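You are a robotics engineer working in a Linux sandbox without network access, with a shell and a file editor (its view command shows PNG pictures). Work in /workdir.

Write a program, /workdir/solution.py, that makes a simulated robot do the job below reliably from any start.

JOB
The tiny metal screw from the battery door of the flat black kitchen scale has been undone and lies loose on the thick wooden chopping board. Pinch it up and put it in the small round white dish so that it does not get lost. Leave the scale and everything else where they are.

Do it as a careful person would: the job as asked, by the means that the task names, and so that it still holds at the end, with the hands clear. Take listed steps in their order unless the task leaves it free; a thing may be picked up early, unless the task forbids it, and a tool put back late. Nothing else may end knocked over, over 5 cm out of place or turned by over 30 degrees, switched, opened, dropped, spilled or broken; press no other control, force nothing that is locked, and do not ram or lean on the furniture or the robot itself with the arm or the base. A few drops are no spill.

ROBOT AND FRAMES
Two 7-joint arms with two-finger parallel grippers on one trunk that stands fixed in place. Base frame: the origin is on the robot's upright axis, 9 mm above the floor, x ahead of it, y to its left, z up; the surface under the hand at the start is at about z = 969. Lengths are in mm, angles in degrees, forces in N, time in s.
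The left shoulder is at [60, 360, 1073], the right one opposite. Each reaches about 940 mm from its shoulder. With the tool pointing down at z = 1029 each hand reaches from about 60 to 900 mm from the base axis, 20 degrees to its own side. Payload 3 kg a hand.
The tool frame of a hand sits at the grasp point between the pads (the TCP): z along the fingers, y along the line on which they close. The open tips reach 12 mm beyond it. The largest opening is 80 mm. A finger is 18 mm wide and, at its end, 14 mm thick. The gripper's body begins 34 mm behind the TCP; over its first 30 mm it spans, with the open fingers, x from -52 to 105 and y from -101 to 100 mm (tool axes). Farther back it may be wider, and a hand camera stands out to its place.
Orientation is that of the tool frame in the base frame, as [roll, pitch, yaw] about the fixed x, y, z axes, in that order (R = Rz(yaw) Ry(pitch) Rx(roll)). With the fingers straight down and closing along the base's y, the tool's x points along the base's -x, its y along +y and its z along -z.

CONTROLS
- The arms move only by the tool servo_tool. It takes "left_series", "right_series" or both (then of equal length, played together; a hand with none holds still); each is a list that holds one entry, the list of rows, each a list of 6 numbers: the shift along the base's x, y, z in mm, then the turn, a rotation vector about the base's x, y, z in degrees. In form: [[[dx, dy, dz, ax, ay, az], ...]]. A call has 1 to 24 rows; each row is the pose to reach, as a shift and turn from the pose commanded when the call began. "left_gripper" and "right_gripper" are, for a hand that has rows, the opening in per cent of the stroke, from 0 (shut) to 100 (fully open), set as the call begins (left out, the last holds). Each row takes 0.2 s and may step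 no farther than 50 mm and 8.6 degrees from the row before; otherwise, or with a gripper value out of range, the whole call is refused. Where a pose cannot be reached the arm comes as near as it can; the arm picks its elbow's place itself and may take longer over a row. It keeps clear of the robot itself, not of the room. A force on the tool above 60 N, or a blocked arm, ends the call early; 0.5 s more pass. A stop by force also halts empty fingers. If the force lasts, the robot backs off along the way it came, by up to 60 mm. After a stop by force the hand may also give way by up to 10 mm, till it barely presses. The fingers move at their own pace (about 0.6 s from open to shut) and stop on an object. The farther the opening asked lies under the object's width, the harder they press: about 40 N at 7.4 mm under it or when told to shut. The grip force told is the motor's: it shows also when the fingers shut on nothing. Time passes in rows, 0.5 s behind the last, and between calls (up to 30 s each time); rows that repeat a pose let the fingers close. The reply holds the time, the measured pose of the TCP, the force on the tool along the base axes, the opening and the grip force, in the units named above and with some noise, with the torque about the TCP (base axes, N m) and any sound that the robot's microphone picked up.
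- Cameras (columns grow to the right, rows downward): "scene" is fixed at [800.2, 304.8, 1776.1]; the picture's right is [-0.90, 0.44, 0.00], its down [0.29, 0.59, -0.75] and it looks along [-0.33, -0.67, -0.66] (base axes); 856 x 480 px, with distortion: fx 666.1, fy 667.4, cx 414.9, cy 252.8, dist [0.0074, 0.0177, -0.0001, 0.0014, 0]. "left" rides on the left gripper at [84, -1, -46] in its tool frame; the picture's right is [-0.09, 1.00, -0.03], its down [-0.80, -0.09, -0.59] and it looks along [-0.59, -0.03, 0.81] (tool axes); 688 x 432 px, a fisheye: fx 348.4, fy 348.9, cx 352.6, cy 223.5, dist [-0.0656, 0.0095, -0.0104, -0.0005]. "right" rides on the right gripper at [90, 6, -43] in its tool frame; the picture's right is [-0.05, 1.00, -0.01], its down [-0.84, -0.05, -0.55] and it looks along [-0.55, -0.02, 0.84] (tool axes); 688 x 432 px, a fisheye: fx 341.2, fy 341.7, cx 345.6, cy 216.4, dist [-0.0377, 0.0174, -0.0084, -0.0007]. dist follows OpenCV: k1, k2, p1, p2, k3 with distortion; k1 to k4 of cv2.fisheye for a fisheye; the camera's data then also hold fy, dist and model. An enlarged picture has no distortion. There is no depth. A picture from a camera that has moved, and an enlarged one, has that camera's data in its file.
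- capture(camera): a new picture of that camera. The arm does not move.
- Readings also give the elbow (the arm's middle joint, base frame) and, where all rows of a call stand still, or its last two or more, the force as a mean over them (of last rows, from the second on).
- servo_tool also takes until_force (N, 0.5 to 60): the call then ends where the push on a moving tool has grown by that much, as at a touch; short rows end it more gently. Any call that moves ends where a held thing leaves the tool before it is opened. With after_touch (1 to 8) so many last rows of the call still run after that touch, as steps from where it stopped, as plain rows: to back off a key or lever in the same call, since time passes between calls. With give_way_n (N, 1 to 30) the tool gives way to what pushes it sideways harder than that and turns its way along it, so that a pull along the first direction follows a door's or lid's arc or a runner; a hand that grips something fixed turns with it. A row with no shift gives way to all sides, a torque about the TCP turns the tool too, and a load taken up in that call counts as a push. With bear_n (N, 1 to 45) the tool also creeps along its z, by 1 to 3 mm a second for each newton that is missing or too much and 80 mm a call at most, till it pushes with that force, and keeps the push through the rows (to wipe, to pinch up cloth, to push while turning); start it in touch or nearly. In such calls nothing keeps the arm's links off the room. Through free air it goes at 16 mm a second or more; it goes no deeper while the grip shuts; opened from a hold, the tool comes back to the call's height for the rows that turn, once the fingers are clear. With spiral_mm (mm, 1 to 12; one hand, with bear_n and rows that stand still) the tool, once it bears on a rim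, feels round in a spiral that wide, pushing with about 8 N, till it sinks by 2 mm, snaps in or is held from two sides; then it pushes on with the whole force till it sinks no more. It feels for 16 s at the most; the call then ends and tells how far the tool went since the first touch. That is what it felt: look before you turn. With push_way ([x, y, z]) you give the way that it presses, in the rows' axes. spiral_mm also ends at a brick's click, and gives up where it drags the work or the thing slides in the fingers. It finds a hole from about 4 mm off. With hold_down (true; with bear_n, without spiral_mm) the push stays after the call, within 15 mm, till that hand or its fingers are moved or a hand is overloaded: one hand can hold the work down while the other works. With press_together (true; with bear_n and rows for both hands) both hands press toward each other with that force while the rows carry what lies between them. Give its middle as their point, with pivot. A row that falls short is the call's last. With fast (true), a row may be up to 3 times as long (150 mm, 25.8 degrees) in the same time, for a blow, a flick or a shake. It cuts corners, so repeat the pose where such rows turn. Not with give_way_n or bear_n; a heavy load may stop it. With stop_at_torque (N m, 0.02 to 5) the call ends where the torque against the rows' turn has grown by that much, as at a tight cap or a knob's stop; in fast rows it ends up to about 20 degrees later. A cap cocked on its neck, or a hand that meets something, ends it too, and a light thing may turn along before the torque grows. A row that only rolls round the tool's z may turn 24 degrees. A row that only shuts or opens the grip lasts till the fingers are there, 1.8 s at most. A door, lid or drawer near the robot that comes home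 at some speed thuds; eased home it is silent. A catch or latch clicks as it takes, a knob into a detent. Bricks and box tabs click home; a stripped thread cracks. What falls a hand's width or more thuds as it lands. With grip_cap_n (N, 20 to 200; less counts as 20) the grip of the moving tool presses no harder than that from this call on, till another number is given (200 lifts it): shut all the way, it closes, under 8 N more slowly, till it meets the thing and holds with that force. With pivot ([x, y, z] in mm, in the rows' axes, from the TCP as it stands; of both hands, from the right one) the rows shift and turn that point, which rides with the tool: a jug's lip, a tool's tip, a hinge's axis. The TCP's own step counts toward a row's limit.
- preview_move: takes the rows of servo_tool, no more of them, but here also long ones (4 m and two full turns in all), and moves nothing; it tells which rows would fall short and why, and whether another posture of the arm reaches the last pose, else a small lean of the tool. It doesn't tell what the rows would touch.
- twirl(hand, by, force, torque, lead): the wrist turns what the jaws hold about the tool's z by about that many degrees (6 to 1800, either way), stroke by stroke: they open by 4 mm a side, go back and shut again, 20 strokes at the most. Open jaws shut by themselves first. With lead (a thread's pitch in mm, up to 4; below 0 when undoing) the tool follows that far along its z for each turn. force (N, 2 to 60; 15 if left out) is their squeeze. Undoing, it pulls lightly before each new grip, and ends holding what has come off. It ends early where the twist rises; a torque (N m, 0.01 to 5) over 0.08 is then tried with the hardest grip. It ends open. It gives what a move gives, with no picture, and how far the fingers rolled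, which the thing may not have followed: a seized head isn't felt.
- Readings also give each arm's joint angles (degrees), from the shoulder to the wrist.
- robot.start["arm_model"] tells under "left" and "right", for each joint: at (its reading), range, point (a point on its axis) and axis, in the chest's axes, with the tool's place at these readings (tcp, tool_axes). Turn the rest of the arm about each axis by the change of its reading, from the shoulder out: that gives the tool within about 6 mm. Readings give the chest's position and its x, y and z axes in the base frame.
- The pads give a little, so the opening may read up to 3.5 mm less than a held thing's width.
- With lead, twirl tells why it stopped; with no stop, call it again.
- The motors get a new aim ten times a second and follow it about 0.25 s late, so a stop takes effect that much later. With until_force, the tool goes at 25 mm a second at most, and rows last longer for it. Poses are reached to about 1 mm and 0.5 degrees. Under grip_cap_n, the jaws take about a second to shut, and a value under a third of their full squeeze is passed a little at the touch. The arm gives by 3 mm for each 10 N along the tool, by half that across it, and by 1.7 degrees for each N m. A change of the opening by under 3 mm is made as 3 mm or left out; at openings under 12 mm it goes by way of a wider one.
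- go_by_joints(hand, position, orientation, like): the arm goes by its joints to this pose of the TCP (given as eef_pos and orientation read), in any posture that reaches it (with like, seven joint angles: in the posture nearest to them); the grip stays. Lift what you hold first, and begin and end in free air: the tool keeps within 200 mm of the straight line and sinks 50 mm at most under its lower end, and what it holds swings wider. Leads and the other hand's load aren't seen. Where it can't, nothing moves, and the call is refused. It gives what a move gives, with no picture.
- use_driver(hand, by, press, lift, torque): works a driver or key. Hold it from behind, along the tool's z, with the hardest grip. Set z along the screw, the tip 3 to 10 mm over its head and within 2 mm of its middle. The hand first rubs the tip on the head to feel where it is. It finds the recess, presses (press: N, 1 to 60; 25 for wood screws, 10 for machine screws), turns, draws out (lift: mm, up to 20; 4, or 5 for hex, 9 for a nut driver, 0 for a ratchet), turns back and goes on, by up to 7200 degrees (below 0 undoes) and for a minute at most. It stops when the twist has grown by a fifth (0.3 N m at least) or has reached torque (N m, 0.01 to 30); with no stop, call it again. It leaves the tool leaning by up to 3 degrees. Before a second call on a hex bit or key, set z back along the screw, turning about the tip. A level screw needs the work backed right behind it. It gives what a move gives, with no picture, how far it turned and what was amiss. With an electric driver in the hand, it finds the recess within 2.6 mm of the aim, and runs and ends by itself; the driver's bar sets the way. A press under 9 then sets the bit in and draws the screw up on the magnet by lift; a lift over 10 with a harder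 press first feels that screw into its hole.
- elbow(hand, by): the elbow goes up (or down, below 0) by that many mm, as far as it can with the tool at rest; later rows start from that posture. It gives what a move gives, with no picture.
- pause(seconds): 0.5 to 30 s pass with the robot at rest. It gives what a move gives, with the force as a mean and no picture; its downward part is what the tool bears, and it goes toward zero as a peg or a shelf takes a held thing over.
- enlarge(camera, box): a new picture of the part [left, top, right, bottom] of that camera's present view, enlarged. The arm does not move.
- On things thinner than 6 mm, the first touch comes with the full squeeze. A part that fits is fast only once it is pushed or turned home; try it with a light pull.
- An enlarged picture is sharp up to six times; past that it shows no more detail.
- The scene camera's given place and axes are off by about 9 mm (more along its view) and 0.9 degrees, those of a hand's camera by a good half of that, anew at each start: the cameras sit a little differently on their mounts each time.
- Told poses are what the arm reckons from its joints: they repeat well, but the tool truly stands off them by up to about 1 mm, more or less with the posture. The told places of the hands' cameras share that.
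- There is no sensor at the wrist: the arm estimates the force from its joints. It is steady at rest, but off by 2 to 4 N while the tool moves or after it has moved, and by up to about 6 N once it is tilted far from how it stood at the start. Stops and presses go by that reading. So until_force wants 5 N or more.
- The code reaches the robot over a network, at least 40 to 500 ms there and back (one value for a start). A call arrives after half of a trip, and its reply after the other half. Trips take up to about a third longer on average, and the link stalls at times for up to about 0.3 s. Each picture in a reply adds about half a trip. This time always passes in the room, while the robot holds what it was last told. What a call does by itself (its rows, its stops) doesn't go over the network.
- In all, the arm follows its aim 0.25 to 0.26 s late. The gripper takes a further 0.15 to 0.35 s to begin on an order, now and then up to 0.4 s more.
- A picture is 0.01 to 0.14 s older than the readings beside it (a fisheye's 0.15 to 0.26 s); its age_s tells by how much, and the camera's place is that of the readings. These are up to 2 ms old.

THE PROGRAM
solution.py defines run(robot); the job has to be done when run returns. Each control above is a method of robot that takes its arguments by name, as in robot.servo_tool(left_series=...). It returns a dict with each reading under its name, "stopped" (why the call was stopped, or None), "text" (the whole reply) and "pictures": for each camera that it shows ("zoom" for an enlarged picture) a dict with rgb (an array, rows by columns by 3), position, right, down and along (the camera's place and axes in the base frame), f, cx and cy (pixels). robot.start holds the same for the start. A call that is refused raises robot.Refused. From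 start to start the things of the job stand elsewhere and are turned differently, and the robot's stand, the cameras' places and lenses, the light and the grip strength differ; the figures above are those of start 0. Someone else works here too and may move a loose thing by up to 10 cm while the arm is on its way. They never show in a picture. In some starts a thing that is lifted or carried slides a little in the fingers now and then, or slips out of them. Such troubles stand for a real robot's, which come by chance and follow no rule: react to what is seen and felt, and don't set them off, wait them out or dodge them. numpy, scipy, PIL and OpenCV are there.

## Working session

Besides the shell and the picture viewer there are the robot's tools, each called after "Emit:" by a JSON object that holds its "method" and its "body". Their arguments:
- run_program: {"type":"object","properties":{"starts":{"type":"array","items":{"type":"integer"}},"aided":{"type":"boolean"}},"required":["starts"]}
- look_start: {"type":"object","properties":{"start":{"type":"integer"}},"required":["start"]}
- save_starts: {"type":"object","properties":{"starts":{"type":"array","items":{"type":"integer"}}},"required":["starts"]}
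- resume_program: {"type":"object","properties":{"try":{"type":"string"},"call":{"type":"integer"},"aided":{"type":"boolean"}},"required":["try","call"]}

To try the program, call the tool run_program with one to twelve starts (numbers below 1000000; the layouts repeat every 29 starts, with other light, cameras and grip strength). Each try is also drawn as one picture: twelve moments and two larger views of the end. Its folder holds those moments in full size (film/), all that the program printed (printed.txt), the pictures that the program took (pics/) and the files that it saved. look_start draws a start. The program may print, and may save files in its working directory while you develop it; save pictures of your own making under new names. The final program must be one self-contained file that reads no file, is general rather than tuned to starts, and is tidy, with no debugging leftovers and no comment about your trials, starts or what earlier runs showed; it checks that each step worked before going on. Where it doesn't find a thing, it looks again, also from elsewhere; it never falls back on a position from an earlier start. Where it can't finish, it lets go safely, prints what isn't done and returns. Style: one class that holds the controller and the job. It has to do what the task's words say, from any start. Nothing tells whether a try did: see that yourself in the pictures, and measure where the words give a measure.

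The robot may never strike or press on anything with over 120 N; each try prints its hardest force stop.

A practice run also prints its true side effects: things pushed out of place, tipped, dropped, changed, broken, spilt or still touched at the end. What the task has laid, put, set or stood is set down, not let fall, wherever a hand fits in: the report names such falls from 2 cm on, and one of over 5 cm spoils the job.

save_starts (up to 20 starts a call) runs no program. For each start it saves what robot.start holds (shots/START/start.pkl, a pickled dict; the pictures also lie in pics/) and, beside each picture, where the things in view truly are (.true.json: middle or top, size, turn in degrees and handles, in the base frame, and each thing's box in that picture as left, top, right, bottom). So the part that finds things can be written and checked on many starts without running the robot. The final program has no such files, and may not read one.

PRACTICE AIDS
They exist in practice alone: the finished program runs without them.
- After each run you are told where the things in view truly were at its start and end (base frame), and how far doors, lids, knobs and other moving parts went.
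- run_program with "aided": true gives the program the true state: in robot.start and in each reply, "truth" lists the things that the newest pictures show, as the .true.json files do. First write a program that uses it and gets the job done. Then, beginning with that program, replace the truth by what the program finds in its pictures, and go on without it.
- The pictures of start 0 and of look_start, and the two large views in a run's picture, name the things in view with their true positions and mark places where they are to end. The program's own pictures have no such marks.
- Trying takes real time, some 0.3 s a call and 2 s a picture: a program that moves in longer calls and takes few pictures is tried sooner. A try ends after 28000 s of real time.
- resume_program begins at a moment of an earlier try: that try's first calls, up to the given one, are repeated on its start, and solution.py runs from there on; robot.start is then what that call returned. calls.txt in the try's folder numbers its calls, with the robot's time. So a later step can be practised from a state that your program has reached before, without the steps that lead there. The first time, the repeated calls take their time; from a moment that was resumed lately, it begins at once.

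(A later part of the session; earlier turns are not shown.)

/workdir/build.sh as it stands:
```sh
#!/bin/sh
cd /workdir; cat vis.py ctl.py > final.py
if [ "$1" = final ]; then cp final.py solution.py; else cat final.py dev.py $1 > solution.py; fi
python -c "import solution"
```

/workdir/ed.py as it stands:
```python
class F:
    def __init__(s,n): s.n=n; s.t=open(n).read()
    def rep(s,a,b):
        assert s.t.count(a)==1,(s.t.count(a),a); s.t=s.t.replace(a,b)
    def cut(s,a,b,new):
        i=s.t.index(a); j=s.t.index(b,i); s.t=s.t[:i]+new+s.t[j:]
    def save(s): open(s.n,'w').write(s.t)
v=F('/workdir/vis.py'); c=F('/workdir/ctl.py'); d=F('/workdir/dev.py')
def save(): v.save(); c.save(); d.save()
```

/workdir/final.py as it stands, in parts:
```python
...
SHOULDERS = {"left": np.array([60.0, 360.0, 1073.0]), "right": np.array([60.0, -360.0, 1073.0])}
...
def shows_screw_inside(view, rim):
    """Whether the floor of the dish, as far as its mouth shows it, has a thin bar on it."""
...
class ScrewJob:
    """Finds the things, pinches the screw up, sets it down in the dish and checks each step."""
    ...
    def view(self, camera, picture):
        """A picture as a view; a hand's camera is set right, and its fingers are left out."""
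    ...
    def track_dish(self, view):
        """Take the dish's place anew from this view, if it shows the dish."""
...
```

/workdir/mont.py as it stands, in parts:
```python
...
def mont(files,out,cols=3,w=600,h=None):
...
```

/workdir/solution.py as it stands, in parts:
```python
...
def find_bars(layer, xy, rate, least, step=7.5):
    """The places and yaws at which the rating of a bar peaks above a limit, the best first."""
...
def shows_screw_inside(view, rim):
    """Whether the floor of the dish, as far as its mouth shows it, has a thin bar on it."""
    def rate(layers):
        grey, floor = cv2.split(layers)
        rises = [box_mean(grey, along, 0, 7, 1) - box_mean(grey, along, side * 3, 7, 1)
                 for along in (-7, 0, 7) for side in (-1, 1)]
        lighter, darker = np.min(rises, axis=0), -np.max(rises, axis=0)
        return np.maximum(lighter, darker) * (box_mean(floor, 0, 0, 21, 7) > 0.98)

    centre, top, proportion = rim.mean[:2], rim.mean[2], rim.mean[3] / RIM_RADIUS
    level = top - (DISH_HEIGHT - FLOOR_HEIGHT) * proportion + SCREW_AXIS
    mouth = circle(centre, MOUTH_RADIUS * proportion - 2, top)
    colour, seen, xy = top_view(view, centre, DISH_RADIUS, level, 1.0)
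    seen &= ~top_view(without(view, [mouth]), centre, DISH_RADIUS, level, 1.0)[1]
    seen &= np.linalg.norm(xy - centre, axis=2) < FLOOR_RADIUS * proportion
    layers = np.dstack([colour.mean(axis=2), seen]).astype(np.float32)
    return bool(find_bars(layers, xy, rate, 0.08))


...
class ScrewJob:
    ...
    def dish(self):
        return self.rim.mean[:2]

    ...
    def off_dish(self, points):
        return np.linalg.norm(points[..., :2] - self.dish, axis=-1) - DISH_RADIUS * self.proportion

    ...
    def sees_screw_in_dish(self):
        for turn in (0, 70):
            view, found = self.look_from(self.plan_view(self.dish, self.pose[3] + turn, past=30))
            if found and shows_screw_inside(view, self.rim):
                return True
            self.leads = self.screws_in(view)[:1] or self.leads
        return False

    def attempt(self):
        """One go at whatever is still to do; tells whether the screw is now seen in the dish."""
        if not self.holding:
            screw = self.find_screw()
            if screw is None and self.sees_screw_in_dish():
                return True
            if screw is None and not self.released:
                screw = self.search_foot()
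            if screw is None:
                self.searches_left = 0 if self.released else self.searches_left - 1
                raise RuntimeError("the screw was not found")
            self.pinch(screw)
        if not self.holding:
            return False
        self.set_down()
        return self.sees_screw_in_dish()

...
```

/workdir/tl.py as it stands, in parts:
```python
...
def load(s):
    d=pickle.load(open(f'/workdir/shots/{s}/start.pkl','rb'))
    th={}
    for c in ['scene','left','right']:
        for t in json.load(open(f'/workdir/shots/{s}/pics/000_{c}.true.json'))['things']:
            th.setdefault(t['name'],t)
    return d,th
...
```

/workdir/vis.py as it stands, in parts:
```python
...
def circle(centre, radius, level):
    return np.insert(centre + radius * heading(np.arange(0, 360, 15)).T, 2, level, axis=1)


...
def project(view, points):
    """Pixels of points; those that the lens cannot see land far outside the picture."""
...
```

```bash
cd /workdir && export OMP_NUM_THREADS=1 OPENBLAS_NUM_THREADS=1 && python sm.py runs/017_* && ./build.sh final && cmp final.py solution.py && wc -l solution.py && python - <<'EOF'
import ast,re
src=open('/workdir/solution.py').read(); t=ast.parse(src)
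names=set()
for n in t.body:
    if isinstance(n,ast.Assign):
        for x in ast.walk(n.targets[0]):
            if isinstance(x,ast.Name): names.add(x.id)
for n in ast.walk(t):
    if isinstance(n,ast.FunctionDef): names.add(n.name)
for n in sorted(names):
    if len(re.findall(r'\b'+n+r'\b',src))<2: print('unused',n)
for f in ast.walk(t):
    if isinstance(f,ast.FunctionDef):
        st={x.id for x in ast.walk(f) if isinstance(x,ast.Name) and isinstance(x.ctx,ast.Store)}|{a.arg for a in f.args.args}
        ld={x.id for x in ast.walk(f) if isinstance(x,ast.Name) and isinstance(x.ctx,ast.Load)}
        if st-ld-{'_'}: print(f.name,st-ld-{'_'})
EOF
```

```text
017_start42 dz -4,-4 d.70/2 s.69/3 d.59/1 d.57/1 s.69/1 P(y74 ln0 open22 cost2 rel0 clear9.0)>1.91 o2.4 d.67/3 R(y-2 ln0 gap0.0 clear7.1)>0.70 o2.4 d.57/2 <in dish True>
017_start43 dz -5,-4 d.56/6 s.78/11 d.53/2 d.44/2 s.84/3 P(y12 ln0 open22 cost0 rel-0 clear6.8)>0.53 o2.6 d.60/1 R(y44 ln0 gap0.0 clear7.3)>-0.0 o2.6 d.57/1 <in dish True>
017_start44 dz -3,-4 d.73/3 s.77/5 d.76/1 d.76/0 d.84/0 s.7/3 P(y-86 ln0 open29 cost2 rel-20 clear15.3)>0.52 o2.5 <!! move: stopped in row 6 (right hand): the held thing left > d.82/0 s.69/1 P(y12 ln0 open22 cost0 rel-0 clear21.6)>0.00 o2.5 d.65/1 R(y7 ln0 gap0.0 clear4.3)>-0.0 o2.8 d.64/1 <in dish True>
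017_start8 dz -2,-6 d.65/4 s.72/6 d.61/3 d.61/3 d.67/2 s.75/0 P(y43 ln0 open49 WEAK cost0 rel90 clear17.8)>1.89 o32.3 SHIFT[0.0, 0.0, -40.0] edge -67>0.79 o32.3 d.55/2 s.67/2 P(y93 ln0 open22 cost1 rel0 clear20.9)>-0.0 o2.7 <!! move: stopped in row 5 (right hand): the held thing left > d.44/1 s.73/4 P(y61 ln0 open22 cost1 rel0 clear23.2)>0.08 o2.7 d.68/3 R(y24 ln18 gap3.0 clear2.0) d.61/4 <in dish True>
1149 solution.py
unused __init__
```

Emit:
{"method": "run_program", "body": {"starts": [100,101,102,103,104,105,106,107,108,109], "aided": false}}

```text
start 100: the program ran to its end; ended at 59 s after 27 calls; force stops 0; side effects: none; picture: runs/018_start100/film.png
truly, at the start (base frame, mm): screw middle [561.0, 331.0, 1016.0], turned 164.0 degrees; ramekin middle [713.0, 342.0, 1036.0], turned -64.0 degrees
truly, at the end (base frame, mm): screw middle [665.0, 415.0, 1020.0], turned 125.0 degrees; ramekin middle [664.0, 413.0, 1036.0], turned -65.0 degrees; chopping board middle [643.0, 268.0, 984.0], turned -89.0 degrees; kitchen scale middle [650.0, 168.0, 1022.0], turned 91.0 degrees; kitchen scale tare button middle [731.0, 220.0, 1032.0], slid to -0.0 (shut 0.0, open 2.0)
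truly, parts that move: kitchen scale tare button slides from 0 (shut) to 2 (open) mm: -0 at the start, -0 to -0 on the way, -0 at the end; toaster cancel button slides from 0 (shut) to 2 (open) mm: -0 at the start, -0 to -0 on the way, -0 at the end; microwave start button slides from 0 (shut) to 2 (open) mm: -0 at the start, -0 to -0 on the way, -0 at the end; microwave time dial turns from 0 (shut) to 240 (open) degrees: 0 at the start, 0 to 0 on the way, 0 at the end; toaster lever slides from 0 (shut) to 79 (open) mm: -0 at the start, -0 to -0 on the way, -0 at the end; microwave stop button slides from 0 (shut) to 2 (open) mm: -0 at the start, -0 to -0 on the way, -0 at the end; toaster browning dial turns from 0 (shut) to 250 (open) degrees: 100 at the start, 100 to 100 on the way, 100 at the end; salt mill button slides from 0 (shut) to 2 (open) mm: -0 at the start, -0 to -0 on the way, -0 at the end
The screw lies in the dish.

start 101: the program ran to its end; ended at 111 s after 52 calls; force stops 0; side effects: none; picture: runs/018_start101/film.png
truly, at the start (base frame, mm): screw middle [628.0, 243.0, 1000.0], turned 99.0 degrees; ramekin middle [679.0, 347.0, 1019.0], turned -76.0 degrees; microwave stop button middle [796.0, 599.0, 1090.0], slid to -0.0 (shut 0.0, open 2.0); kitchen scale middle [699.0, 88.0, 1005.0], turned 84.0 degrees; microwave start button middle [825.0, 570.0, 1090.0], slid to -0.0 (shut 0.0, open 2.0); microwave door middle [654.0, 762.0, 1080.0], turned to 0.0 degrees (shut 0.0, open 100.0); microwave time dial middle [804.0, 578.0, 1014.0], turned to 0.0 degrees (shut 0.0, open 240.0); kitchen scale tare button middle [786.0, 130.0, 1016.0], slid to -0.0 (shut 0.0, open 2.0)
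truly, at the end (base frame, mm): screw middle [674.0, 357.0, 1003.0], turned 135.0 degrees; ramekin middle [679.0, 347.0, 1019.0], turned -76.0 degrees; chopping board middle [704.0, 189.0, 967.0], turned -96.0 degrees; kitchen scale middle [699.0, 88.0, 1005.0], turned 84.0 degrees
truly, parts that move: microwave stop button slides from 0 (shut) to 2 (open) mm: -0 at the start, -0 to -0 on the way, -0 at the end; microwave start button slides from 0 (shut) to 2 (open) mm: -0 at the start, -0 to -0 on the way, -0 at the end; microwave door turns from 0 (shut) to 100 (open) degrees: 0 at the start, 0 to 0 on the way, 0 at the end; microwave time dial turns from 0 (shut) to 240 (open) degrees: 0 at the start, 0 to 0 on the way, 0 at the end; kitchen scale tare button slides from 0 (shut) to 2 (open) mm: -0 at the start, -0 to -0 on the way, -0 at the end; toaster cancel button slides from 0 (shut) to 2 (open) mm: -0 at the start, -0 to -0 on the way, -0 at the end; toaster lever slides from 0 (shut) to 79 (open) mm: -0 at the start, -0 to -0 on the way, -0 at the end; toaster browning dial turns from 0 (shut) to 250 (open) degrees: 100 at the start, 100 to 100 on the way, 100 at the end
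Setback: stopped in row 5 (left hand): the held thing left the tool; the commanded pose is now the measured one
Setback: the screw slipped out of the fingers
The screw lies in the dish.

start 102: the program ran to its end; ended at 82 s after 38 calls; force stops 0; side effects: none; picture: runs/018_start102/film.png
truly, at the start (base frame, mm): screw middle [601.0, -379.0, 1043.0], turned 23.0 degrees; ramekin middle [712.0, -327.0, 1063.0], turned 56.0 degrees; kitchen scale middle [520.0, -502.0, 1048.0], turned 39.0 degrees; kitchen scale tare button middle [614.0, -535.0, 1059.0], slid to -0.0 (shut 0.0, open 2.0); pepper mill button middle [691.0, -779.0, 1159.0], slid to -0.0 (shut 0.0, open 2.0)
truly, at the end (base frame, mm): screw middle [712.0, -327.0, 1046.0], turned -86.0 degrees; ramekin middle [712.0, -327.0, 1063.0], turned 56.0 degrees; kitchen scale middle [520.0, -502.0, 1048.0], turned 39.0 degrees; chopping board middle [597.0, -432.0, 1009.0], turned -141.0 degrees; kitchen scale tare button middle [614.0, -535.0, 1059.0], slid to -0.0 (shut 0.0, open 2.0); oven mode dial middle [181.0, -536.0, 868.0], turned to 0.0 degrees (shut 0.0, open 270.0)
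truly, parts that move: kitchen scale tare button slides from 0 (shut) to 2 (open) mm: -0 at the start, -0 to -0 on the way, -0 at the end; pepper mill button slides from 0 (shut) to 2 (open) mm: -0 at the start, -0 to -0 on the way, -0 at the end; oven mode dial turns from 0 (shut) to 270 (open) degrees: 0 at the start, 0 to 0 on the way, 0 at the end; microwave start button slides from 0 (shut) to 2 (open) mm: -0 at the start, -0 to -0 on the way, -0 at the end; microwave time dial turns from 0 (shut) to 240 (open) degrees: 0 at the start, 0 to 0 on the way, 0 at the end; microwave stop button slides from 0 (shut) to 2 (open) mm: -0 at the start, -0 to -0 on the way, -0 at the end; toaster cancel button slides from 0 (shut) to 2 (open) mm: -0 at the start, -0 to -0 on the way, -0 at the end; toaster lever slides from 0 (shut) to 82 (open) mm: -0 at the start, -0 to -0 on the way, -0 at the end
The screw lies in the dish.

start 103: the program ran to its end; ended at 65 s after 28 calls; force stops 0; side effects: none; picture: runs/018_start103/film.png
truly, at the start (base frame, mm): screw middle [646.0, 408.0, 1028.0], turned 176.0 degrees; ramekin middle [749.0, 414.0, 1048.0], turned 105.0 degrees
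truly, at the end (base frame, mm): screw middle [753.0, 349.0, 1032.0], turned -90.0 degrees; ramekin middle [757.0, 350.0, 1048.0], turned 105.0 degrees; chopping board middle [709.0, 321.0, 995.0], turned -92.0 degrees; kitchen scale middle [711.0, 218.0, 1034.0], turned 88.0 degrees; kitchen scale tare button middle [797.0, 267.0, 1044.0], slid to -0.0 (shut 0.0, open 2.0)
truly, parts that move: kitchen scale tare button slides from 0 (shut) to 2 (open) mm: -0 at the start, -0 to -0 on the way, -0 at the end; microwave start button slides from 0 (shut) to 2 (open) mm: -0 at the start, -0 to -0 on the way, -0 at the end; microwave time dial turns from 0 (shut) to 240 (open) degrees: 0 at the start, 0 to 0 on the way, 0 at the end; microwave stop button slides from 0 (shut) to 2 (open) mm: -0 at the start, -0 to -0 on the way, -0 at the end; toaster cancel button slides from 0 (shut) to 2 (open) mm: -0 at the start, -0 to -0 on the way, -0 at the end; toaster lever slides from 0 (shut) to 81 (open) mm: -0 at the start, -0 to -0 on the way, -0 at the end; toaster browning dial turns from 0 (shut) to 250 (open) degrees: 100 at the start, 100 to 100 on the way, 100 at the end; microwave door turns from 0 (shut) to 100 (open) degrees: 0 at the start, 0 to 0 on the way, 0 at the end
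The screw lies in the dish.

start 104: the program ran to its end; ended at 63 s after 26 calls; force stops 0; side effects: none; picture: runs/018_start104/film.png
truly, at the start (base frame, mm): screw middle [656.0, -256.0, 985.0], turned 113.0 degrees; ramekin middle [802.0, -247.0, 1005.0], turned -145.0 degrees; kitchen scale middle [600.0, -386.0, 991.0], turned 43.0 degrees; kitchen scale tare button middle [692.0, -410.0, 1001.0], slid to -0.0 (shut 0.0, open 2.0); chopping board middle [669.0, -314.0, 954.0], turned -137.0 degrees
truly, at the end (base frame, mm): screw middle [801.0, -245.0, 989.0], turned 99.0 degrees; ramekin middle [802.0, -247.0, 1005.0], turned -145.0 degrees; kitchen scale middle [600.0, -386.0, 991.0], turned 43.0 degrees; chopping board middle [669.0, -314.0, 954.0], turned -137.0 degrees; kitchen scale tare button middle [692.0, -410.0, 1001.0], slid to -0.0 (shut 0.0, open 2.0); oven mode dial middle [286.0, -479.0, 819.0], turned to 0.0 degrees (shut 0.0, open 270.0)
truly, parts that move: kitchen scale tare button slides from 0 (shut) to 2 (open) mm: -0 at the start, -0 to -0 on the way, -0 at the end; oven mode dial turns from 0 (shut) to 270 (open) degrees: 0 at the start, 0 to 0 on the way, 0 at the end; toaster cancel button slides from 0 (shut) to 2 (open) mm: -0 at the start, -0 to -0 on the way, -0 at the end; microwave start button slides from 0 (shut) to 2 (open) mm: -0 at the start, -0 to -0 on the way, -0 at the end; microwave time dial turns from 0 (shut) to 240 (open) degrees: 0 at the start, 0 to 0 on the way, 0 at the end; toaster lever slides from 0 (shut) to 78 (open) mm: -0 at the start, -0 to -0 on the way, -0 at the end; microwave stop button slides from 0 (shut) to 2 (open) mm: -0 at the start, -0 to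 -0 on the way, -0 at the end; toaster browning dial turns from 0 (shut) to 250 (open) degrees: 100 at the start, 100 to 100 on the way, 100 at the end
The screw lies in the dish.

start 105: the program ran to its end; ended at 57 s after 27 calls; force stops 0; side effects: none; picture: runs/018_start105/film.png
truly, at the start (base frame, mm): screw middle [585.0, -193.0, 927.0], turned 96.0 degrees; ramekin middle [653.0, -215.0, 946.0], turned 91.0 degrees; kitchen scale middle [567.0, -328.0, 933.0], turned 57.0 degrees; microwave door middle [916.0, 158.0, 1001.0], turned to 0.0 degrees (shut 0.0, open 100.0); microwave stop button middle [940.0, -40.0, 1010.0], slid to -0.0 (shut 0.0, open 2.0); microwave start button middle [947.0, -77.0, 1010.0], slid to -0.0 (shut 0.0, open 2.0); kitchen scale tare button middle [656.0, -330.0, 942.0], slid to -0.0 (shut 0.0, open 2.0); chopping board middle [614.0, -247.0, 898.0], turned -123.0 degrees; microwave time dial middle [936.0, -60.0, 940.0], turned to 0.0 degrees (shut 0.0, open 240.0)
truly, at the end (base frame, mm): screw middle [693.0, -151.0, 931.0], turned 109.0 degrees; ramekin middle [693.0, -152.0, 946.0], turned 90.0 degrees; kitchen scale middle [567.0, -328.0, 933.0], turned 57.0 degrees; chopping board middle [614.0, -247.0, 898.0], turned -123.0 degrees; oven mode dial middle [313.0, -466.0, 772.0], turned to 0.0 degrees (shut 0.0, open 270.0); kitchen scale tare button middle [656.0, -330.0, 942.0], slid to -0.0 (shut 0.0, open 2.0)
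truly, parts that move: microwave door turns from 0 (shut) to 100 (open) degrees: 0 at the start, 0 to 0 on the way, 0 at the end; microwave stop button slides from 0 (shut) to 2 (open) mm: -0 at the start, -0 to -0 on the way, -0 at the end; microwave start button slides from 0 (shut) to 2 (open) mm: -0 at the start, -0 to -0 on the way, -0 at the end; kitchen scale tare button slides from 0 (shut) to 2 (open) mm: -0 at the start, -0 to -0 on the way, -0 at the end; microwave time dial turns from 0 (shut) to 240 (open) degrees: 0 at the start, 0 to 0 on the way, 0 at the end; oven mode dial turns from 0 (shut) to 270 (open) degrees: 0 at the start, 0 to 0 on the way, 0 at the end; toaster cancel button slides from 0 (shut) to 2 (open) mm: -0 at the start, -0 to -0 on the way, -0 at the end; toaster lever slides from 0 (shut) to 73 (open) mm: -0 at the start, -0 to -0 on the way, -0 at the end
The screw lies in the dish.

start 106: the program ran to its end; ended at 110 s after 51 calls; force stops 0; side effects: none; picture: runs/018_start106/film.png
truly, at the start (base frame, mm): screw middle [662.0, -152.0, 930.0], turned -91.0 degrees; ramekin middle [675.0, -85.0, 948.0], turned 70.0 degrees; kitchen scale middle [614.0, -331.0, 935.0], turned 53.0 degrees; chopping board middle [666.0, -253.0, 900.0], turned -127.0 degrees; kitchen scale tare button middle [703.0, -339.0, 945.0], slid to -0.0 (shut 0.0, open 2.0); microwave door middle [927.0, 168.0, 1004.0], turned to 0.0 degrees (shut 0.0, open 100.0)
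truly, at the end (base frame, mm): screw middle [676.0, -82.0, 933.0], turned 115.0 degrees; ramekin middle [675.0, -85.0, 948.0], turned 70.0 degrees; kitchen scale middle [614.0, -331.0, 935.0], turned 53.0 degrees; oven mode dial middle [317.0, -452.0, 773.0], turned to 0.0 degrees (shut 0.0, open 270.0); chopping board middle [666.0, -253.0, 900.0], turned -127.0 degrees; kitchen scale tare button middle [703.0, -339.0, 945.0], slid to -0.0 (shut 0.0, open 2.0)
truly, parts that move: kitchen scale tare button slides from 0 (shut) to 2 (open) mm: -0 at the start, -0 to -0 on the way, -0 at the end; microwave door turns from 0 (shut) to 100 (open) degrees: 0 at the start, 0 to 0 on the way, 0 at the end; oven mode dial turns from 0 (shut) to 270 (open) degrees: 0 at the start, 0 to 0 on the way, 0 at the end; microwave time dial turns from 0 (shut) to 240 (open) degrees: 0 at the start, 0 to 0 on the way, 0 at the end; microwave stop button slides from 0 (shut) to 2 (open) mm: -0 at the start, -0 to -0 on the way, -0 at the end; microwave start button slides from 0 (shut) to 2 (open) mm: -0 at the start, -0 to -0 on the way, -0 at the end; toaster cancel button slides from 0 (shut) to 2 (open) mm: -0 at the start, -0 to -0 on the way, -0 at the end; toaster lever slides from 0 (shut) to 73 (open) mm: -0 at the start, -0 to -0 on the way, -0 at the end
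Setback: stopped in row 4 (right hand): the held thing left the tool; the commanded pose is now the measured one
The screw lies in the dish.

start 107: the program ran to its end; ended at 78 s after 33 calls; force stops 0; side effects: none; picture: runs/018_start107/film.png
truly, at the start (base frame, mm): screw middle [563.0, 280.0, 1005.0], turned -111.0 degrees; ramekin middle [717.0, 358.0, 1025.0], turned 96.0 degrees; kitchen scale middle [630.0, 128.0, 1011.0], turned 86.0 degrees; kitchen scale tare button middle [715.0, 173.0, 1021.0], slid to -0.0 (shut 0.0, open 2.0); chopping board middle [631.0, 229.0, 973.0], turned -94.0 degrees
truly, at the end (base frame, mm): screw middle [716.0, 360.0, 1009.0], turned -91.0 degrees; ramekin middle [717.0, 358.0, 1025.0], turned 96.0 degrees; chopping board middle [631.0, 229.0, 973.0], turned -94.0 degrees; kitchen scale middle [630.0, 128.0, 1011.0], turned 86.0 degrees; kitchen scale tare button middle [715.0, 173.0, 1021.0], slid to -0.0 (shut 0.0, open 2.0)
truly, parts that move: kitchen scale tare button slides from 0 (shut) to 2 (open) mm: -0 at the start, -0 to -0 on the way, -0 at the end; microwave start button slides from 0 (shut) to 2 (open) mm: -0 at the start, -0 to -0 on the way, -0 at the end; microwave time dial turns from 0 (shut) to 240 (open) degrees: 0 at the start, 0 to 0 on the way, 0 at the end; microwave stop button slides from 0 (shut) to 2 (open) mm: -0 at the start, -0 to -0 on the way, -0 at the end; toaster cancel button slides from 0 (shut) to 2 (open) mm: -0 at the start, -0 to -0 on the way, -0 at the end; toaster lever slides from 0 (shut) to 80 (open) mm: -0 at the start, -0 to -0 on the way, -0 at the end; toaster browning dial turns from 0 (shut) to 250 (open) degrees: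 100 at the start, 100 to 100 on the way, 100 at the end; microwave door turns from 0 (shut) to 100 (open) degrees: 0 at the start, 0 to 0 on the way, 0 at the end
Setback: the board is not at the height for which the screw was sighted
The screw lies in the dish.

start 108: the program ran to its end; ended at 64 s after 27 calls; force stops 0; side effects: none; picture: runs/018_start108/film.png
truly, at the start (base frame, mm): screw middle [593.0, -215.0, 1046.0], turned -121.0 degrees; ramekin middle [722.0, -278.0, 1066.0], turned 164.0 degrees; kitchen scale middle [556.0, -377.0, 1052.0], turned 47.0 degrees; kitchen scale tare button middle [654.0, -397.0, 1063.0], slid to -0.0 (shut 0.0, open 2.0); chopping board middle [624.0, -297.0, 1013.0], turned -133.0 degrees
truly, at the end (base frame, mm): screw middle [733.0, -183.0, 1050.0], turned -76.0 degrees; ramekin middle [736.0, -183.0, 1066.0], turned 163.0 degrees; kitchen scale middle [556.0, -377.0, 1052.0], turned 47.0 degrees; chopping board middle [624.0, -297.0, 1013.0], turned -133.0 degrees; kitchen scale tare button middle [654.0, -397.0, 1063.0], slid to -0.0 (shut 0.0, open 2.0); oven mode dial middle [265.0, -531.0, 871.0], turned to -0.0 degrees (shut 0.0, open 270.0)
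truly, parts that move: kitchen scale tare button slides from 0 (shut) to 2 (open) mm: -0 at the start, -0 to -0 on the way, -0 at the end; oven mode dial turns from 0 (shut) to 270 (open) degrees: -0 at the start, -0 to -0 on the way, -0 at the end; microwave start button slides from 0 (shut) to 2 (open) mm: -0 at the start, -0 to -0 on the way, -0 at the end; microwave time dial turns from 0 (shut) to 240 (open) degrees: 0 at the start, 0 to 0 on the way, 0 at the end; toaster cancel button slides from 0 (shut) to 2 (open) mm: -0 at the start, -0 to -0 on the way, -0 at the end; microwave stop button slides from 0 (shut) to 2 (open) mm: -0 at the start, -0 to -0 on the way, -0 at the end; toaster lever slides from 0 (shut) to 82 (open) mm: -0 at the start, -0 to -0 on the way, -0 at the end; toaster browning dial turns from 0 (shut) to 250 (open) degrees: 100 at the start, 100 to 100 on the way, 100 at the end
The screw lies in the dish.

start 109: the program ran to its end; ended at 66 s after 26 calls; force stops 0; side effects: none; picture: runs/018_start109/film.png
truly, at the start (base frame, mm): screw middle [615.0, -328.0, 1035.0], turned 52.0 degrees; ramekin middle [705.0, -237.0, 1055.0], turned 167.0 degrees; kitchen scale middle [546.0, -496.0, 1041.0], turned 39.0 degrees; kitchen scale tare button middle [639.0, -529.0, 1051.0], slid to -0.0 (shut 0.0, open 2.0); chopping board middle [623.0, -427.0, 1002.0], turned -141.0 degrees
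truly, at the end (base frame, mm): screw middle [705.0, -235.0, 1038.0], turned 116.0 degrees; ramekin middle [706.0, -237.0, 1055.0], turned 167.0 degrees; kitchen scale middle [546.0, -496.0, 1041.0], turned 39.0 degrees; chopping board middle [623.0, -427.0, 1002.0], turned -141.0 degrees; kitchen scale tare button middle [639.0, -529.0, 1051.0], slid to -0.0 (shut 0.0, open 2.0); oven mode dial middle [220.0, -518.0, 862.0], turned to 0.0 degrees (shut 0.0, open 270.0)
truly, parts that move: kitchen scale tare button slides from 0 (shut) to 2 (open) mm: -0 at the start, -0 to -0 on the way, -0 at the end; oven mode dial turns from 0 (shut) to 270 (open) degrees: 0 at the start, 0 to 0 on the way, 0 at the end; microwave start button slides from 0 (shut) to 2 (open) mm: -0 at the start, -0 to -0 on the way, -0 at the end; microwave time dial turns from 0 (shut) to 240 (open) degrees: 0 at the start, 0 to 0 on the way, 0 at the end; microwave stop button slides from 0 (shut) to 2 (open) mm: -0 at the start, -0 to -0 on the way, -0 at the end; microwave door turns from 0 (shut) to 100 (open) degrees: 0 at the start, 0 to 0 on the way, 0 at the end; toaster lever slides from 0 (shut) to 81 (open) mm: -0 at the start, -0 to -0 on the way, -0 at the end; toaster cancel button slides from 0 (shut) to 2 (open) mm: -0 at the start, -0 to -0 on the way, -0 at the end
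The screw lies in the dish.
```

View /workdir/runs/018_start101/film.png

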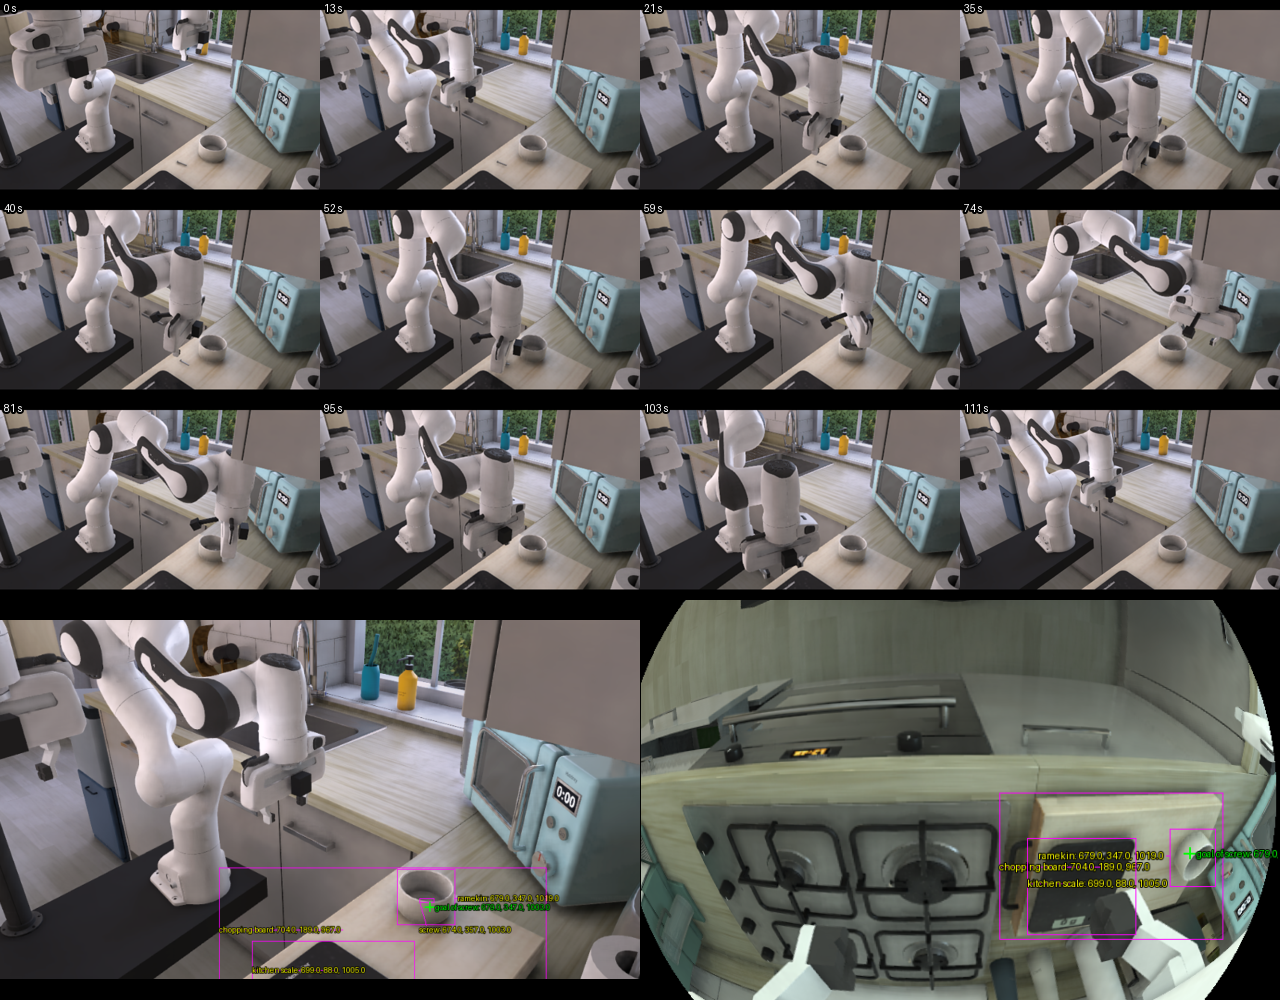

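```bash
cd /workdir && cut -c1-170 runs/018_start101/calls.txt | sed -n 12,60p; ls runs/018_start101 runs/018_start101/pics | head -60 | tr '\n' ' '
```

```text
12 31.5 s servo_tool
13 34.8 s servo_tool
14 36.9 s servo_tool
15 38.7 s servo_tool
16 40.4 s servo_tool
17 40.6 s capture
18 43.4 s servo_tool
19 46.3 s servo_tool
20 49.4 s servo_tool
21 51.6 s servo_tool
22 53.5 s servo_tool
23 56.0 s servo_tool
24 56.2 s capture
25 59.0 s servo_tool
26 61.2 s servo_tool
27 62.9 s servo_tool
28 65.4 s servo_tool
29 65.7 s capture
30 68.6 s servo_tool
31 68.8 s capture
32 73.6 s servo_tool
33 73.8 s capture
34 77.1 s servo_tool
35 77.3 s capture
36 81.0 s servo_tool
37 81.2 s capture
38 84.6 s servo_tool
39 84.9 s capture
40 87.8 s servo_tool
41 88.1 s capture
42 91.2 s servo_tool
43 91.5 s capture
44 95.3 s servo_tool
45 95.5 s capture
46 98.8 s servo_tool
47 99.0 s capture
48 102.8 s servo_tool
49 103.0 s capture
50 107.1 s servo_tool
51 107.3 s capture
52 111.1 s servo_tool
runs/018_start101: calls.txt film film.png pics printed.txt solution.py  runs/018_start101/pics: 000_left.json 000_left.png 000_right.json 000_right.png 000_scene.json 000_scene.png 004_left.json 004_left.png 005_zoom.json 005_zoom.png 009_left.json 009_left.png 012_left.json 012_left.png 023_left.json 023_left.png 032_left.json 032_left.png 039_left.json 039_left.png 041_left.json 041_left.png 044_left.json 044_left.png 046_left.json 046_left.png 049_left.json 049_left.png 051_left.json 051_left.png 054_left.json 054_left.png 056_left.json 056_left.png 059_left.json 059_left.png 061_left.json 061_left.png 064_left.json 064_left.png 066_left.json 066_left.png 
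```

```bash
cd /workdir && ls *.py | tr '\n' ' '; echo; cat sv.py; echo ------; cat vs.py; echo -----; cat x_hard.py; ls runs | wc -l; ls runs/*/log.pkl | wc -l; df -h /workdir | tail -1
```

```text
aided.py cam.py ctl.py ctl_bak2.py dev.py ds.py e1.py e2.py ed.py final.py mont.py n1.py n2.py near.py p1.py replay.py slide.py sm.py solution.py sv.py t1.py t10.py t11.py t12.py t2.py t3.py t4.py t5.py t6.py t7.py t8.py t9.py td.py tl.py v2.py vis.py vis_bak2.py vis_v1.py vis_v2.py vs.py x_hard.py x_reach.py xlib.py 
"""sv.py run:index ... draws the views with the believed dish and the screw candidates."""
import sys,pickle; from final import *; from mont import mont; from vs import job
ims=[]
for a in sys.argv[1:]:
    r,i=a.split(':'); d=pickle.load(open(f'runs/{r}/views.pkl','rb'))[int(i)]; v=d['view']; m=d['rim'].mean
    im=(v.rgb[...,::-1]*(0.6+0.4*v.clear[...,None])).astype(np.uint8).copy(); j=job(d)
    for q in project(v,dish_edges(v.place,m[2],np.array([[*m[:2],m[3]/41]]))[0][0]): cv2.circle(im,tuple(q.round().astype(int).tolist()),2,(0,255,0) if d['found'] else (0,0,255),-1)
    for c in j.screws_in(v):
        q=project(v,[[*(c.xy+a*16*heading(c.yaw)+b*6*heading(c.yaw+90)),j.level+2.5] for a,b in((1,1),(1,-1),(-1,-1),(-1,1))]).round().astype(np.int32)
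        cv2.polylines(im,[q],True,(255,0,255)); cv2.putText(im,f'{c.score:.2f}',tuple(q.max(0).tolist()),0,.6,(255,0,255),2)
    cv2.putText(im,a,(5,20),0,.7,(0,255,255),2); ims.append(im)
mont(ims,'v/a.png',min(3,len(ims)),520)
------
import pickle,glob,numpy as np,os
from final import *; from tl import true_board
def old():
    if os.path.exists('old.pkl'): return pickle.load(open('old.pkl','rb'))
    o=[]
    for d in pickle.load(open('ds.pkl','rb')):
        if d['tag'] not in('zoom','survey','hover','after','after2'): continue
        th=d['th']; K=th['kitchen scale']; pr=K['size'][1]/199; rim=Record(mean=np.r_[th['ramekin']['centre'][:2],th['ramekin']['foot_top_z'][1],41*pr])
        g=fit_dish(d['view'],rim,45)
        if g.score>.42: rim.mean[:2]=at_level(g,rim.mean[2])[0]
        o.append(dict(run=d['run'][5:],call=d['tag'],view=d['view'],found=g.score>.42,rim=rim,holding=False,th=th,board=true_board(th),scale=Record(centre=np.array(K['centre'][:2]),yaw=K['yaw']+90,size=SCALE_SIZE*pr)))
    pickle.dump(o,open('old.pkl','wb')); return o
def views():
    V=old()+[d for f in sorted(glob.glob('runs/*/views.pkl')) for d in pickle.load(open(f,'rb'))]
    return [d for d in V if not d['holding'] and d['th']]
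def job(d):
    j=ScrewJob.__new__(ScrewJob); j.rim=d['rim']; j.board=d['board']; j.scale=d['scale']; j.misses=[]; j.released=False; j.vain_searches=0; return j
def f(i):
    d=V[i]; j=job(d); S=np.array(d['th']['screw']['centre']); ins=np.linalg.norm(S[:2]-d['th']['ramekin']['centre'][:2])<35
    r=j.screws_in(d['view']); good=[c.score for c in r if np.linalg.norm(c.xy-S[:2])<18]; bad=[c for c in r if np.linalg.norm(c.xy-S[:2])>=18]
    import final; fb=final.find_bars; sc=[]
    def spy(l,xy,rate,least): o=fb(l,xy,rate,0.); sc.append(o[0].score if o else 0); return o
    final.find_bars=spy; shows_screw_inside(d['view'],d['rim']); final.find_bars=fb
    b=bad[0] if bad else None
    return dict(n=f"{d['run']}/{d['call']}",ins=ins,good=max(good,default=0),bad=b.score if b else 0,where=(round(outside(j.board,b.xy)),round(outside(j.scale,b.xy)),round(np.linalg.norm(b.xy-j.dish)-44*j.proportion)) if b else 0,dish=sc[0]*d['found'],cam=np.linalg.norm(d['view'].place[:2]-j.dish))
if __name__=='__main__':
    from multiprocessing import Pool
    cv2.setNumThreads(1); V=views()
    with Pool(2) as p: R=p.map(f,range(len(V)))
    print(len(R),'weak true',[(r['n'],round(float(r['good']),2)) for r in sorted((r for r in R if not r['ins']),key=lambda r:r['good'])[:8]])
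    print('false',[(r['n'],round(float(r['bad']),2),r['where']) for r in sorted(R,key=lambda r:-r['bad'])[:8] if r['bad']])
    print('inside weak',[(r['n'],round(float(r['dish']),2),round(r['cam'])) for r in sorted((r for r in R if r['ins']),key=lambda r:r['dish'])[:8]])
    print('inside false',[(r['n'],round(float(r['dish']),2),round(r['cam'])) for r in sorted((r for r in R if not r['ins']),key=lambda r:-r['dish'])[:5]])
-----

_sd=ScrewJob.set_down
def _drop(self):
    if hasattr(self,'_did'): return _sd(self)
    self._did=1; g=np.random.default_rng(int(abs(self.robot.start['left_eef_pos'][0]*10+self.robot.start['right_eef_pos'][2]*1000)))
    self.look_at_dish()
    for _ in range(5000):
        a=g.uniform(0,360); rel=g.uniform(65,90)*g.choice([-1,1]); gap=g.uniform(1,3); ahead=azimuth(self.hand,self.dish); yaw=ahead+wrapped(a+rel-ahead,180)
        r=next(r for r in np.arange(30,99,.5) if np.linalg.norm(np.array([r,0])+np.outer(np.linspace(-17,17,9),heading(rel)),axis=1).min()>43*self.proportion+gap+2)
        xy=self.dish+r*heading(a); P=self.above(make_poses(xy,0.,yaw))
        if outside(self.board,xy)<-25 and outside(self.scale,xy)>25 and self.strain(P[None],10.)[0]<8: break
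    _T.append(f'!! DROP az{wrapped(a-ahead):.0f} rel{rel:.0f} gap{gap:.0f}')
    self.move(P,step=15); self.let_go(); raise RuntimeError('test drop')
ScrewJob.set_down=_drop
_fs=ScrewJob.find_screw
def _fs2(self):
    if getattr(self,'_did',0)==1: self._did=2; return self.search_foot()
    return _fs(self)
ScrewJob.find_screw=_fs2
_ff=find_screws_at_foot; _FV=[]
def find_screws_at_foot(view,rim):
    _FV.append((view,Record(mean=rim.mean.copy()),dict(_TH))); _pk.dump(_FV,open('foot.pkl','wb')); return _ff(view,rim)
72
62
/dev/vda        252G  5.2G   76G   7% /
```

```bash
cd /workdir && export OMP_NUM_THREADS=1 OPENBLAS_NUM_THREADS=1 && cat > t13.py <<'EOF'
import pickle,glob,sys,final
from final import *
def f(r):
    try: L=pickle.load(open(r,'rb'))
    except Exception as e: return []
    if not isinstance(L,list) or not isinstance(L[0],tuple) or L[0][0]!='start': return []
    j=ScrewJob(Record(start=L[0][2])); TH={}; out=[]
    for i,(n,k,R) in enumerate(L):
        for t in R.get('truth',[]): TH[t['name']]=t
        if 'left_eef_pos' in R: j.readings=R
        if n=='start':
            for h in SHOULDERS: j.view(h,R['pictures'][h])
        if n!='capture' or k['camera']=='scene': continue
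        h=k['camera']; v=j.view(h,R['pictures'][h])
        if 'ramekin' not in TH or 'screw' not in TH or j.readings[h+'_opening']<70: continue
        D=TH['ramekin']; z=D['foot_top_z']; pr=(z[1]-z[0])/45
        if v.place[2]-z[1]>200: continue
        j.rim=Record(mean=np.r_[D['centre'][:2],z[1],41*pr],spread=np.diag([4.,4,1,1]))
        if not j.track_dish(v): continue
        fb=final.find_bars; sc=[]
        def spy(l,xy,rate,least): o=fb(l,xy,rate,0.); sc.append(o[0].score if o else 0); return o
        final.find_bars=spy; shows_screw_inside(v,j.rim); final.find_bars=fb
        out.append((r[5:-8],i,np.linalg.norm(np.array(TH['screw']['centre'][:2])-D['centre'][:2])<35,round(float(sc[0]),3),round(np.linalg.norm(v.place[:2]-j.dish))))
    return out
if __name__=='__main__':
    from multiprocessing import Pool
    cv2.setNumThreads(1)
    with Pool(2) as p: R=sum(p.map(f,sorted(glob.glob('runs/*/log.pkl')),1),[])
    I=sorted((r for r in R if r[2]),key=lambda r:r[3]); E=sorted((r for r in R if not r[2]),key=lambda r:-r[3])
    print(len(I),[(r[0],r[1],r[3],r[4]) for r in I[:8]]); print(len(E),[(r[0],r[1],r[3],r[4]) for r in E[:8]])
EOF
time python t13.py
```

```text
multiprocessing.pool.RemoteTraceback: 
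"""
Traceback (most recent call last):
  File "/workdir/t13.py", line 8, in f
    for i,(n,k,R) in enumerate(L):
          ^^^^^^^
ValueError: too many values to unpack (expected 3)
"""

The above exception was the direct cause of the following exception:

Traceback (most recent call last):
  File "/workdir/t13.py", line 28, in <module>
    with Pool(2) as p: R=sum(p.map(f,sorted(glob.glob('runs/*/log.pkl')),1),[])
                             ~~~~~^^^^^^^^^^^^^^^^^^^^^^^^^^^^^^^^^^^^^^^^^
ValueError: too many values to unpack (expected 3)

real	2m29.980s
user	4m31.141s
sys	0m23.537s
```

```bash
cd /workdir && export OMP_NUM_THREADS=1 OPENBLAS_NUM_THREADS=1 && sed -i "s/or L\[0\]\[0\]!='start': return/or L[0][0]!='start' or len(L[0])!=3: return/" t13.py && time python t13.py 2>&1 | tail -5
```

```text
62 [('012_start8', 32, 0.0, 218), ('012_start8', 38, 0.0, 260), ('012_start8', 40, 0.0, 216), ('012_start8', 42, 0.0, 223), ('012_start8', 48, 0.0, 228), ('012_start8', 50, 0.0, 214), ('012_start8', 52, 0.0, 230), ('012_start8', 54, 0.0, 216)]
380 [('013_start41', 7, 0.078, 108), ('015_start32', 33, 0.054, 100), ('015_start32', 45, 0.047, 112), ('017_start42', 7, 0.04, 90), ('010_start26', 7, 0.036, 93), ('015_start33', 194, 0.036, 54), ('011_start8', 96, 0.034, 155), ('015_start32', 31, 0.034, 115)]
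real	2m37.358s
user	4m43.317s
sys	0m24.433s
```

```bash
cd /workdir && export OMP_NUM_THREADS=1 OPENBLAS_NUM_THREADS=1 && python - <<'EOF'
t=open('t13.py').read()
t=t.replace("round(np.linalg.norm(v.place[:2]-j.dish))))","round(np.linalg.norm(v.place[:2]-j.dish)),(v,j.rim) if np.linalg.norm(v.place[:2]-j.dish)<125 else None))")
t=t.replace("    I=sorted","    R=[r for r in R if r[5]]; pickle.dump(R,open('inside.pkl','wb'))\n    I=sorted")
open('t13.py','w').write(t)
EOF
time python t13.py 2>&1 | tail -5; cat mont.py
```

```text
46 [('016_start35', 74, 0.007, 121), ('012_start8', 58, 0.01, 117), ('016_start35', 68, 0.011, 108), ('012_start12', 22, 0.019, 125), ('010_start26', 27, 0.024, 108), ('014_start14', 50, 0.086, 74), ('015_start30', 53, 0.09, 64), ('011_start19', 35, 0.093, 59)]
126 [('013_start41', 7, 0.078, 108), ('015_start32', 33, 0.054, 100), ('015_start32', 45, 0.047, 112), ('017_start42', 7, 0.04, 90), ('010_start26', 7, 0.036, 93), ('015_start33', 194, 0.036, 54), ('015_start32', 31, 0.034, 115), ('015_start28', 40, 0.033, 56)]
import sys,cv2,numpy as np
def mont(files,out,cols=3,w=600,h=None):
    ims=[]
    for f in files:
        im=cv2.imread(f) if isinstance(f,str) else f
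        H=h or int(w*432/688)
        k=min(w/im.shape[1],H/im.shape[0]); r=cv2.resize(im,None,fx=k,fy=k,interpolation=cv2.INTER_AREA)
        if r.ndim==2: r=np.dstack([r]*3)
        c=np.zeros((H,w,3),np.uint8); c[:min(H,r.shape[0]),:min(w,r.shape[1])]=r[:H,:w]
        if isinstance(f,str): cv2.putText(c,f.split('/')[-1][:-4],(4,16),0,.5,(0,255,255),1)
        ims.append(c)
    while len(ims)%cols: ims.append(ims[0]*0)
    cv2.imwrite(out,np.vstack([np.hstack(ims[i:i+cols]) for i in range(0,len(ims),cols)]))
if __name__=='__main__':
    mont(sys.argv[5:],sys.argv[1],int(sys.argv[2]),int(sys.argv[3]),int(sys.argv[4]))
real	2m39.069s
user	4m48.602s
sys	0m23.740s
```

```bash
cd /workdir && export OMP_NUM_THREADS=1 OPENBLAS_NUM_THREADS=1 && cat > t14.py <<'EOF'
import pickle; from final import *; from mont import mont
R=pickle.load(open('inside.pkl','rb'))
I=sorted((r for r in R if r[2] and r[4]<100),key=lambda r:r[3]); E=sorted((r for r in R if not r[2]),key=lambda r:-r[3])
print([r[3] for r in I]); print([r[3] for r in E if r[4]<80][:10], len([r for r in E if r[4]<80]))
ims=[]
for r in I[:4]+E[:2]+[r for r in E if r[4]<80][:2]:
    v,rim=r[5]; p=project(v,circle(rim.mean[:2],55,rim.mean[2]-10)); p=p[p[:,0]>-1e4]; a=np.maximum(p.min(0).astype(int),0); b=p.max(0).astype(int)
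    im=cv2.resize(v.rgb[a[1]:b[1],a[0]:b[0],::-1],(250,250)); cv2.putText(im,f'{r[2]} {r[3]}',(4,18),0,.6,(0,0,255),2); ims.append(im)
mont(ims,'v/a.png',4,250,250)
EOF
python t14.py
```

```text
[0.086, 0.09, 0.093, 0.12, 0.141, 0.151, 0.164, 0.172, 0.175, 0.176, 0.179, 0.186, 0.187, 0.19, 0.192, 0.198, 0.2, 0.2, 0.202, 0.204, 0.204, 0.208, 0.21, 0.213, 0.227, 0.229, 0.238, 0.241, 0.246, 0.248, 0.253, 0.268, 0.271, 0.285, 0.328, 0.328, 0.332, 0.341, 0.347, 0.379, 0.387]
[0.036, 0.033, 0.032, 0.03, 0.028, 0.025, 0.022, 0.022, 0.019, 0.018] 28
```

View /workdir/v/a.png

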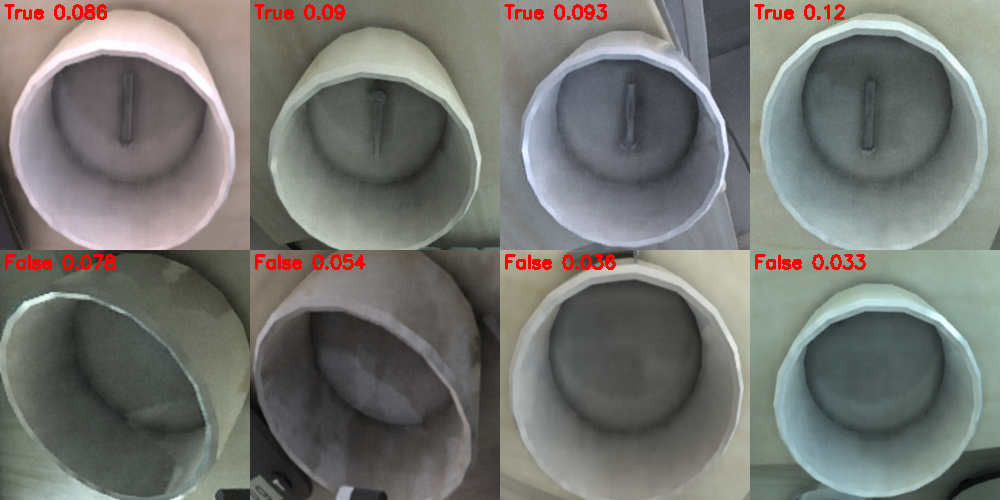

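```bash
cd /workdir && export OMP_NUM_THREADS=1 OPENBLAS_NUM_THREADS=1 && cp solution.py solution_018.py && cat > e3.py <<'EOF'
from ed import *
v.rep("find_bars(layers, xy, rate, 0.08)","find_bars(layers, xy, rate, 0.07)")
c.rep('''is now seen in the dish."""
        if not self.holding:
''','''is now seen in the dish."""
        if not self.holding:
            lost_over_dish = self.shut and self.off_dish(self.pose) < 0
            if lost_over_dish:
                return self.sees_screw_in_dish()
''')
save()
EOF
python e3.py && ./build.sh
```

```text
(no output)
```

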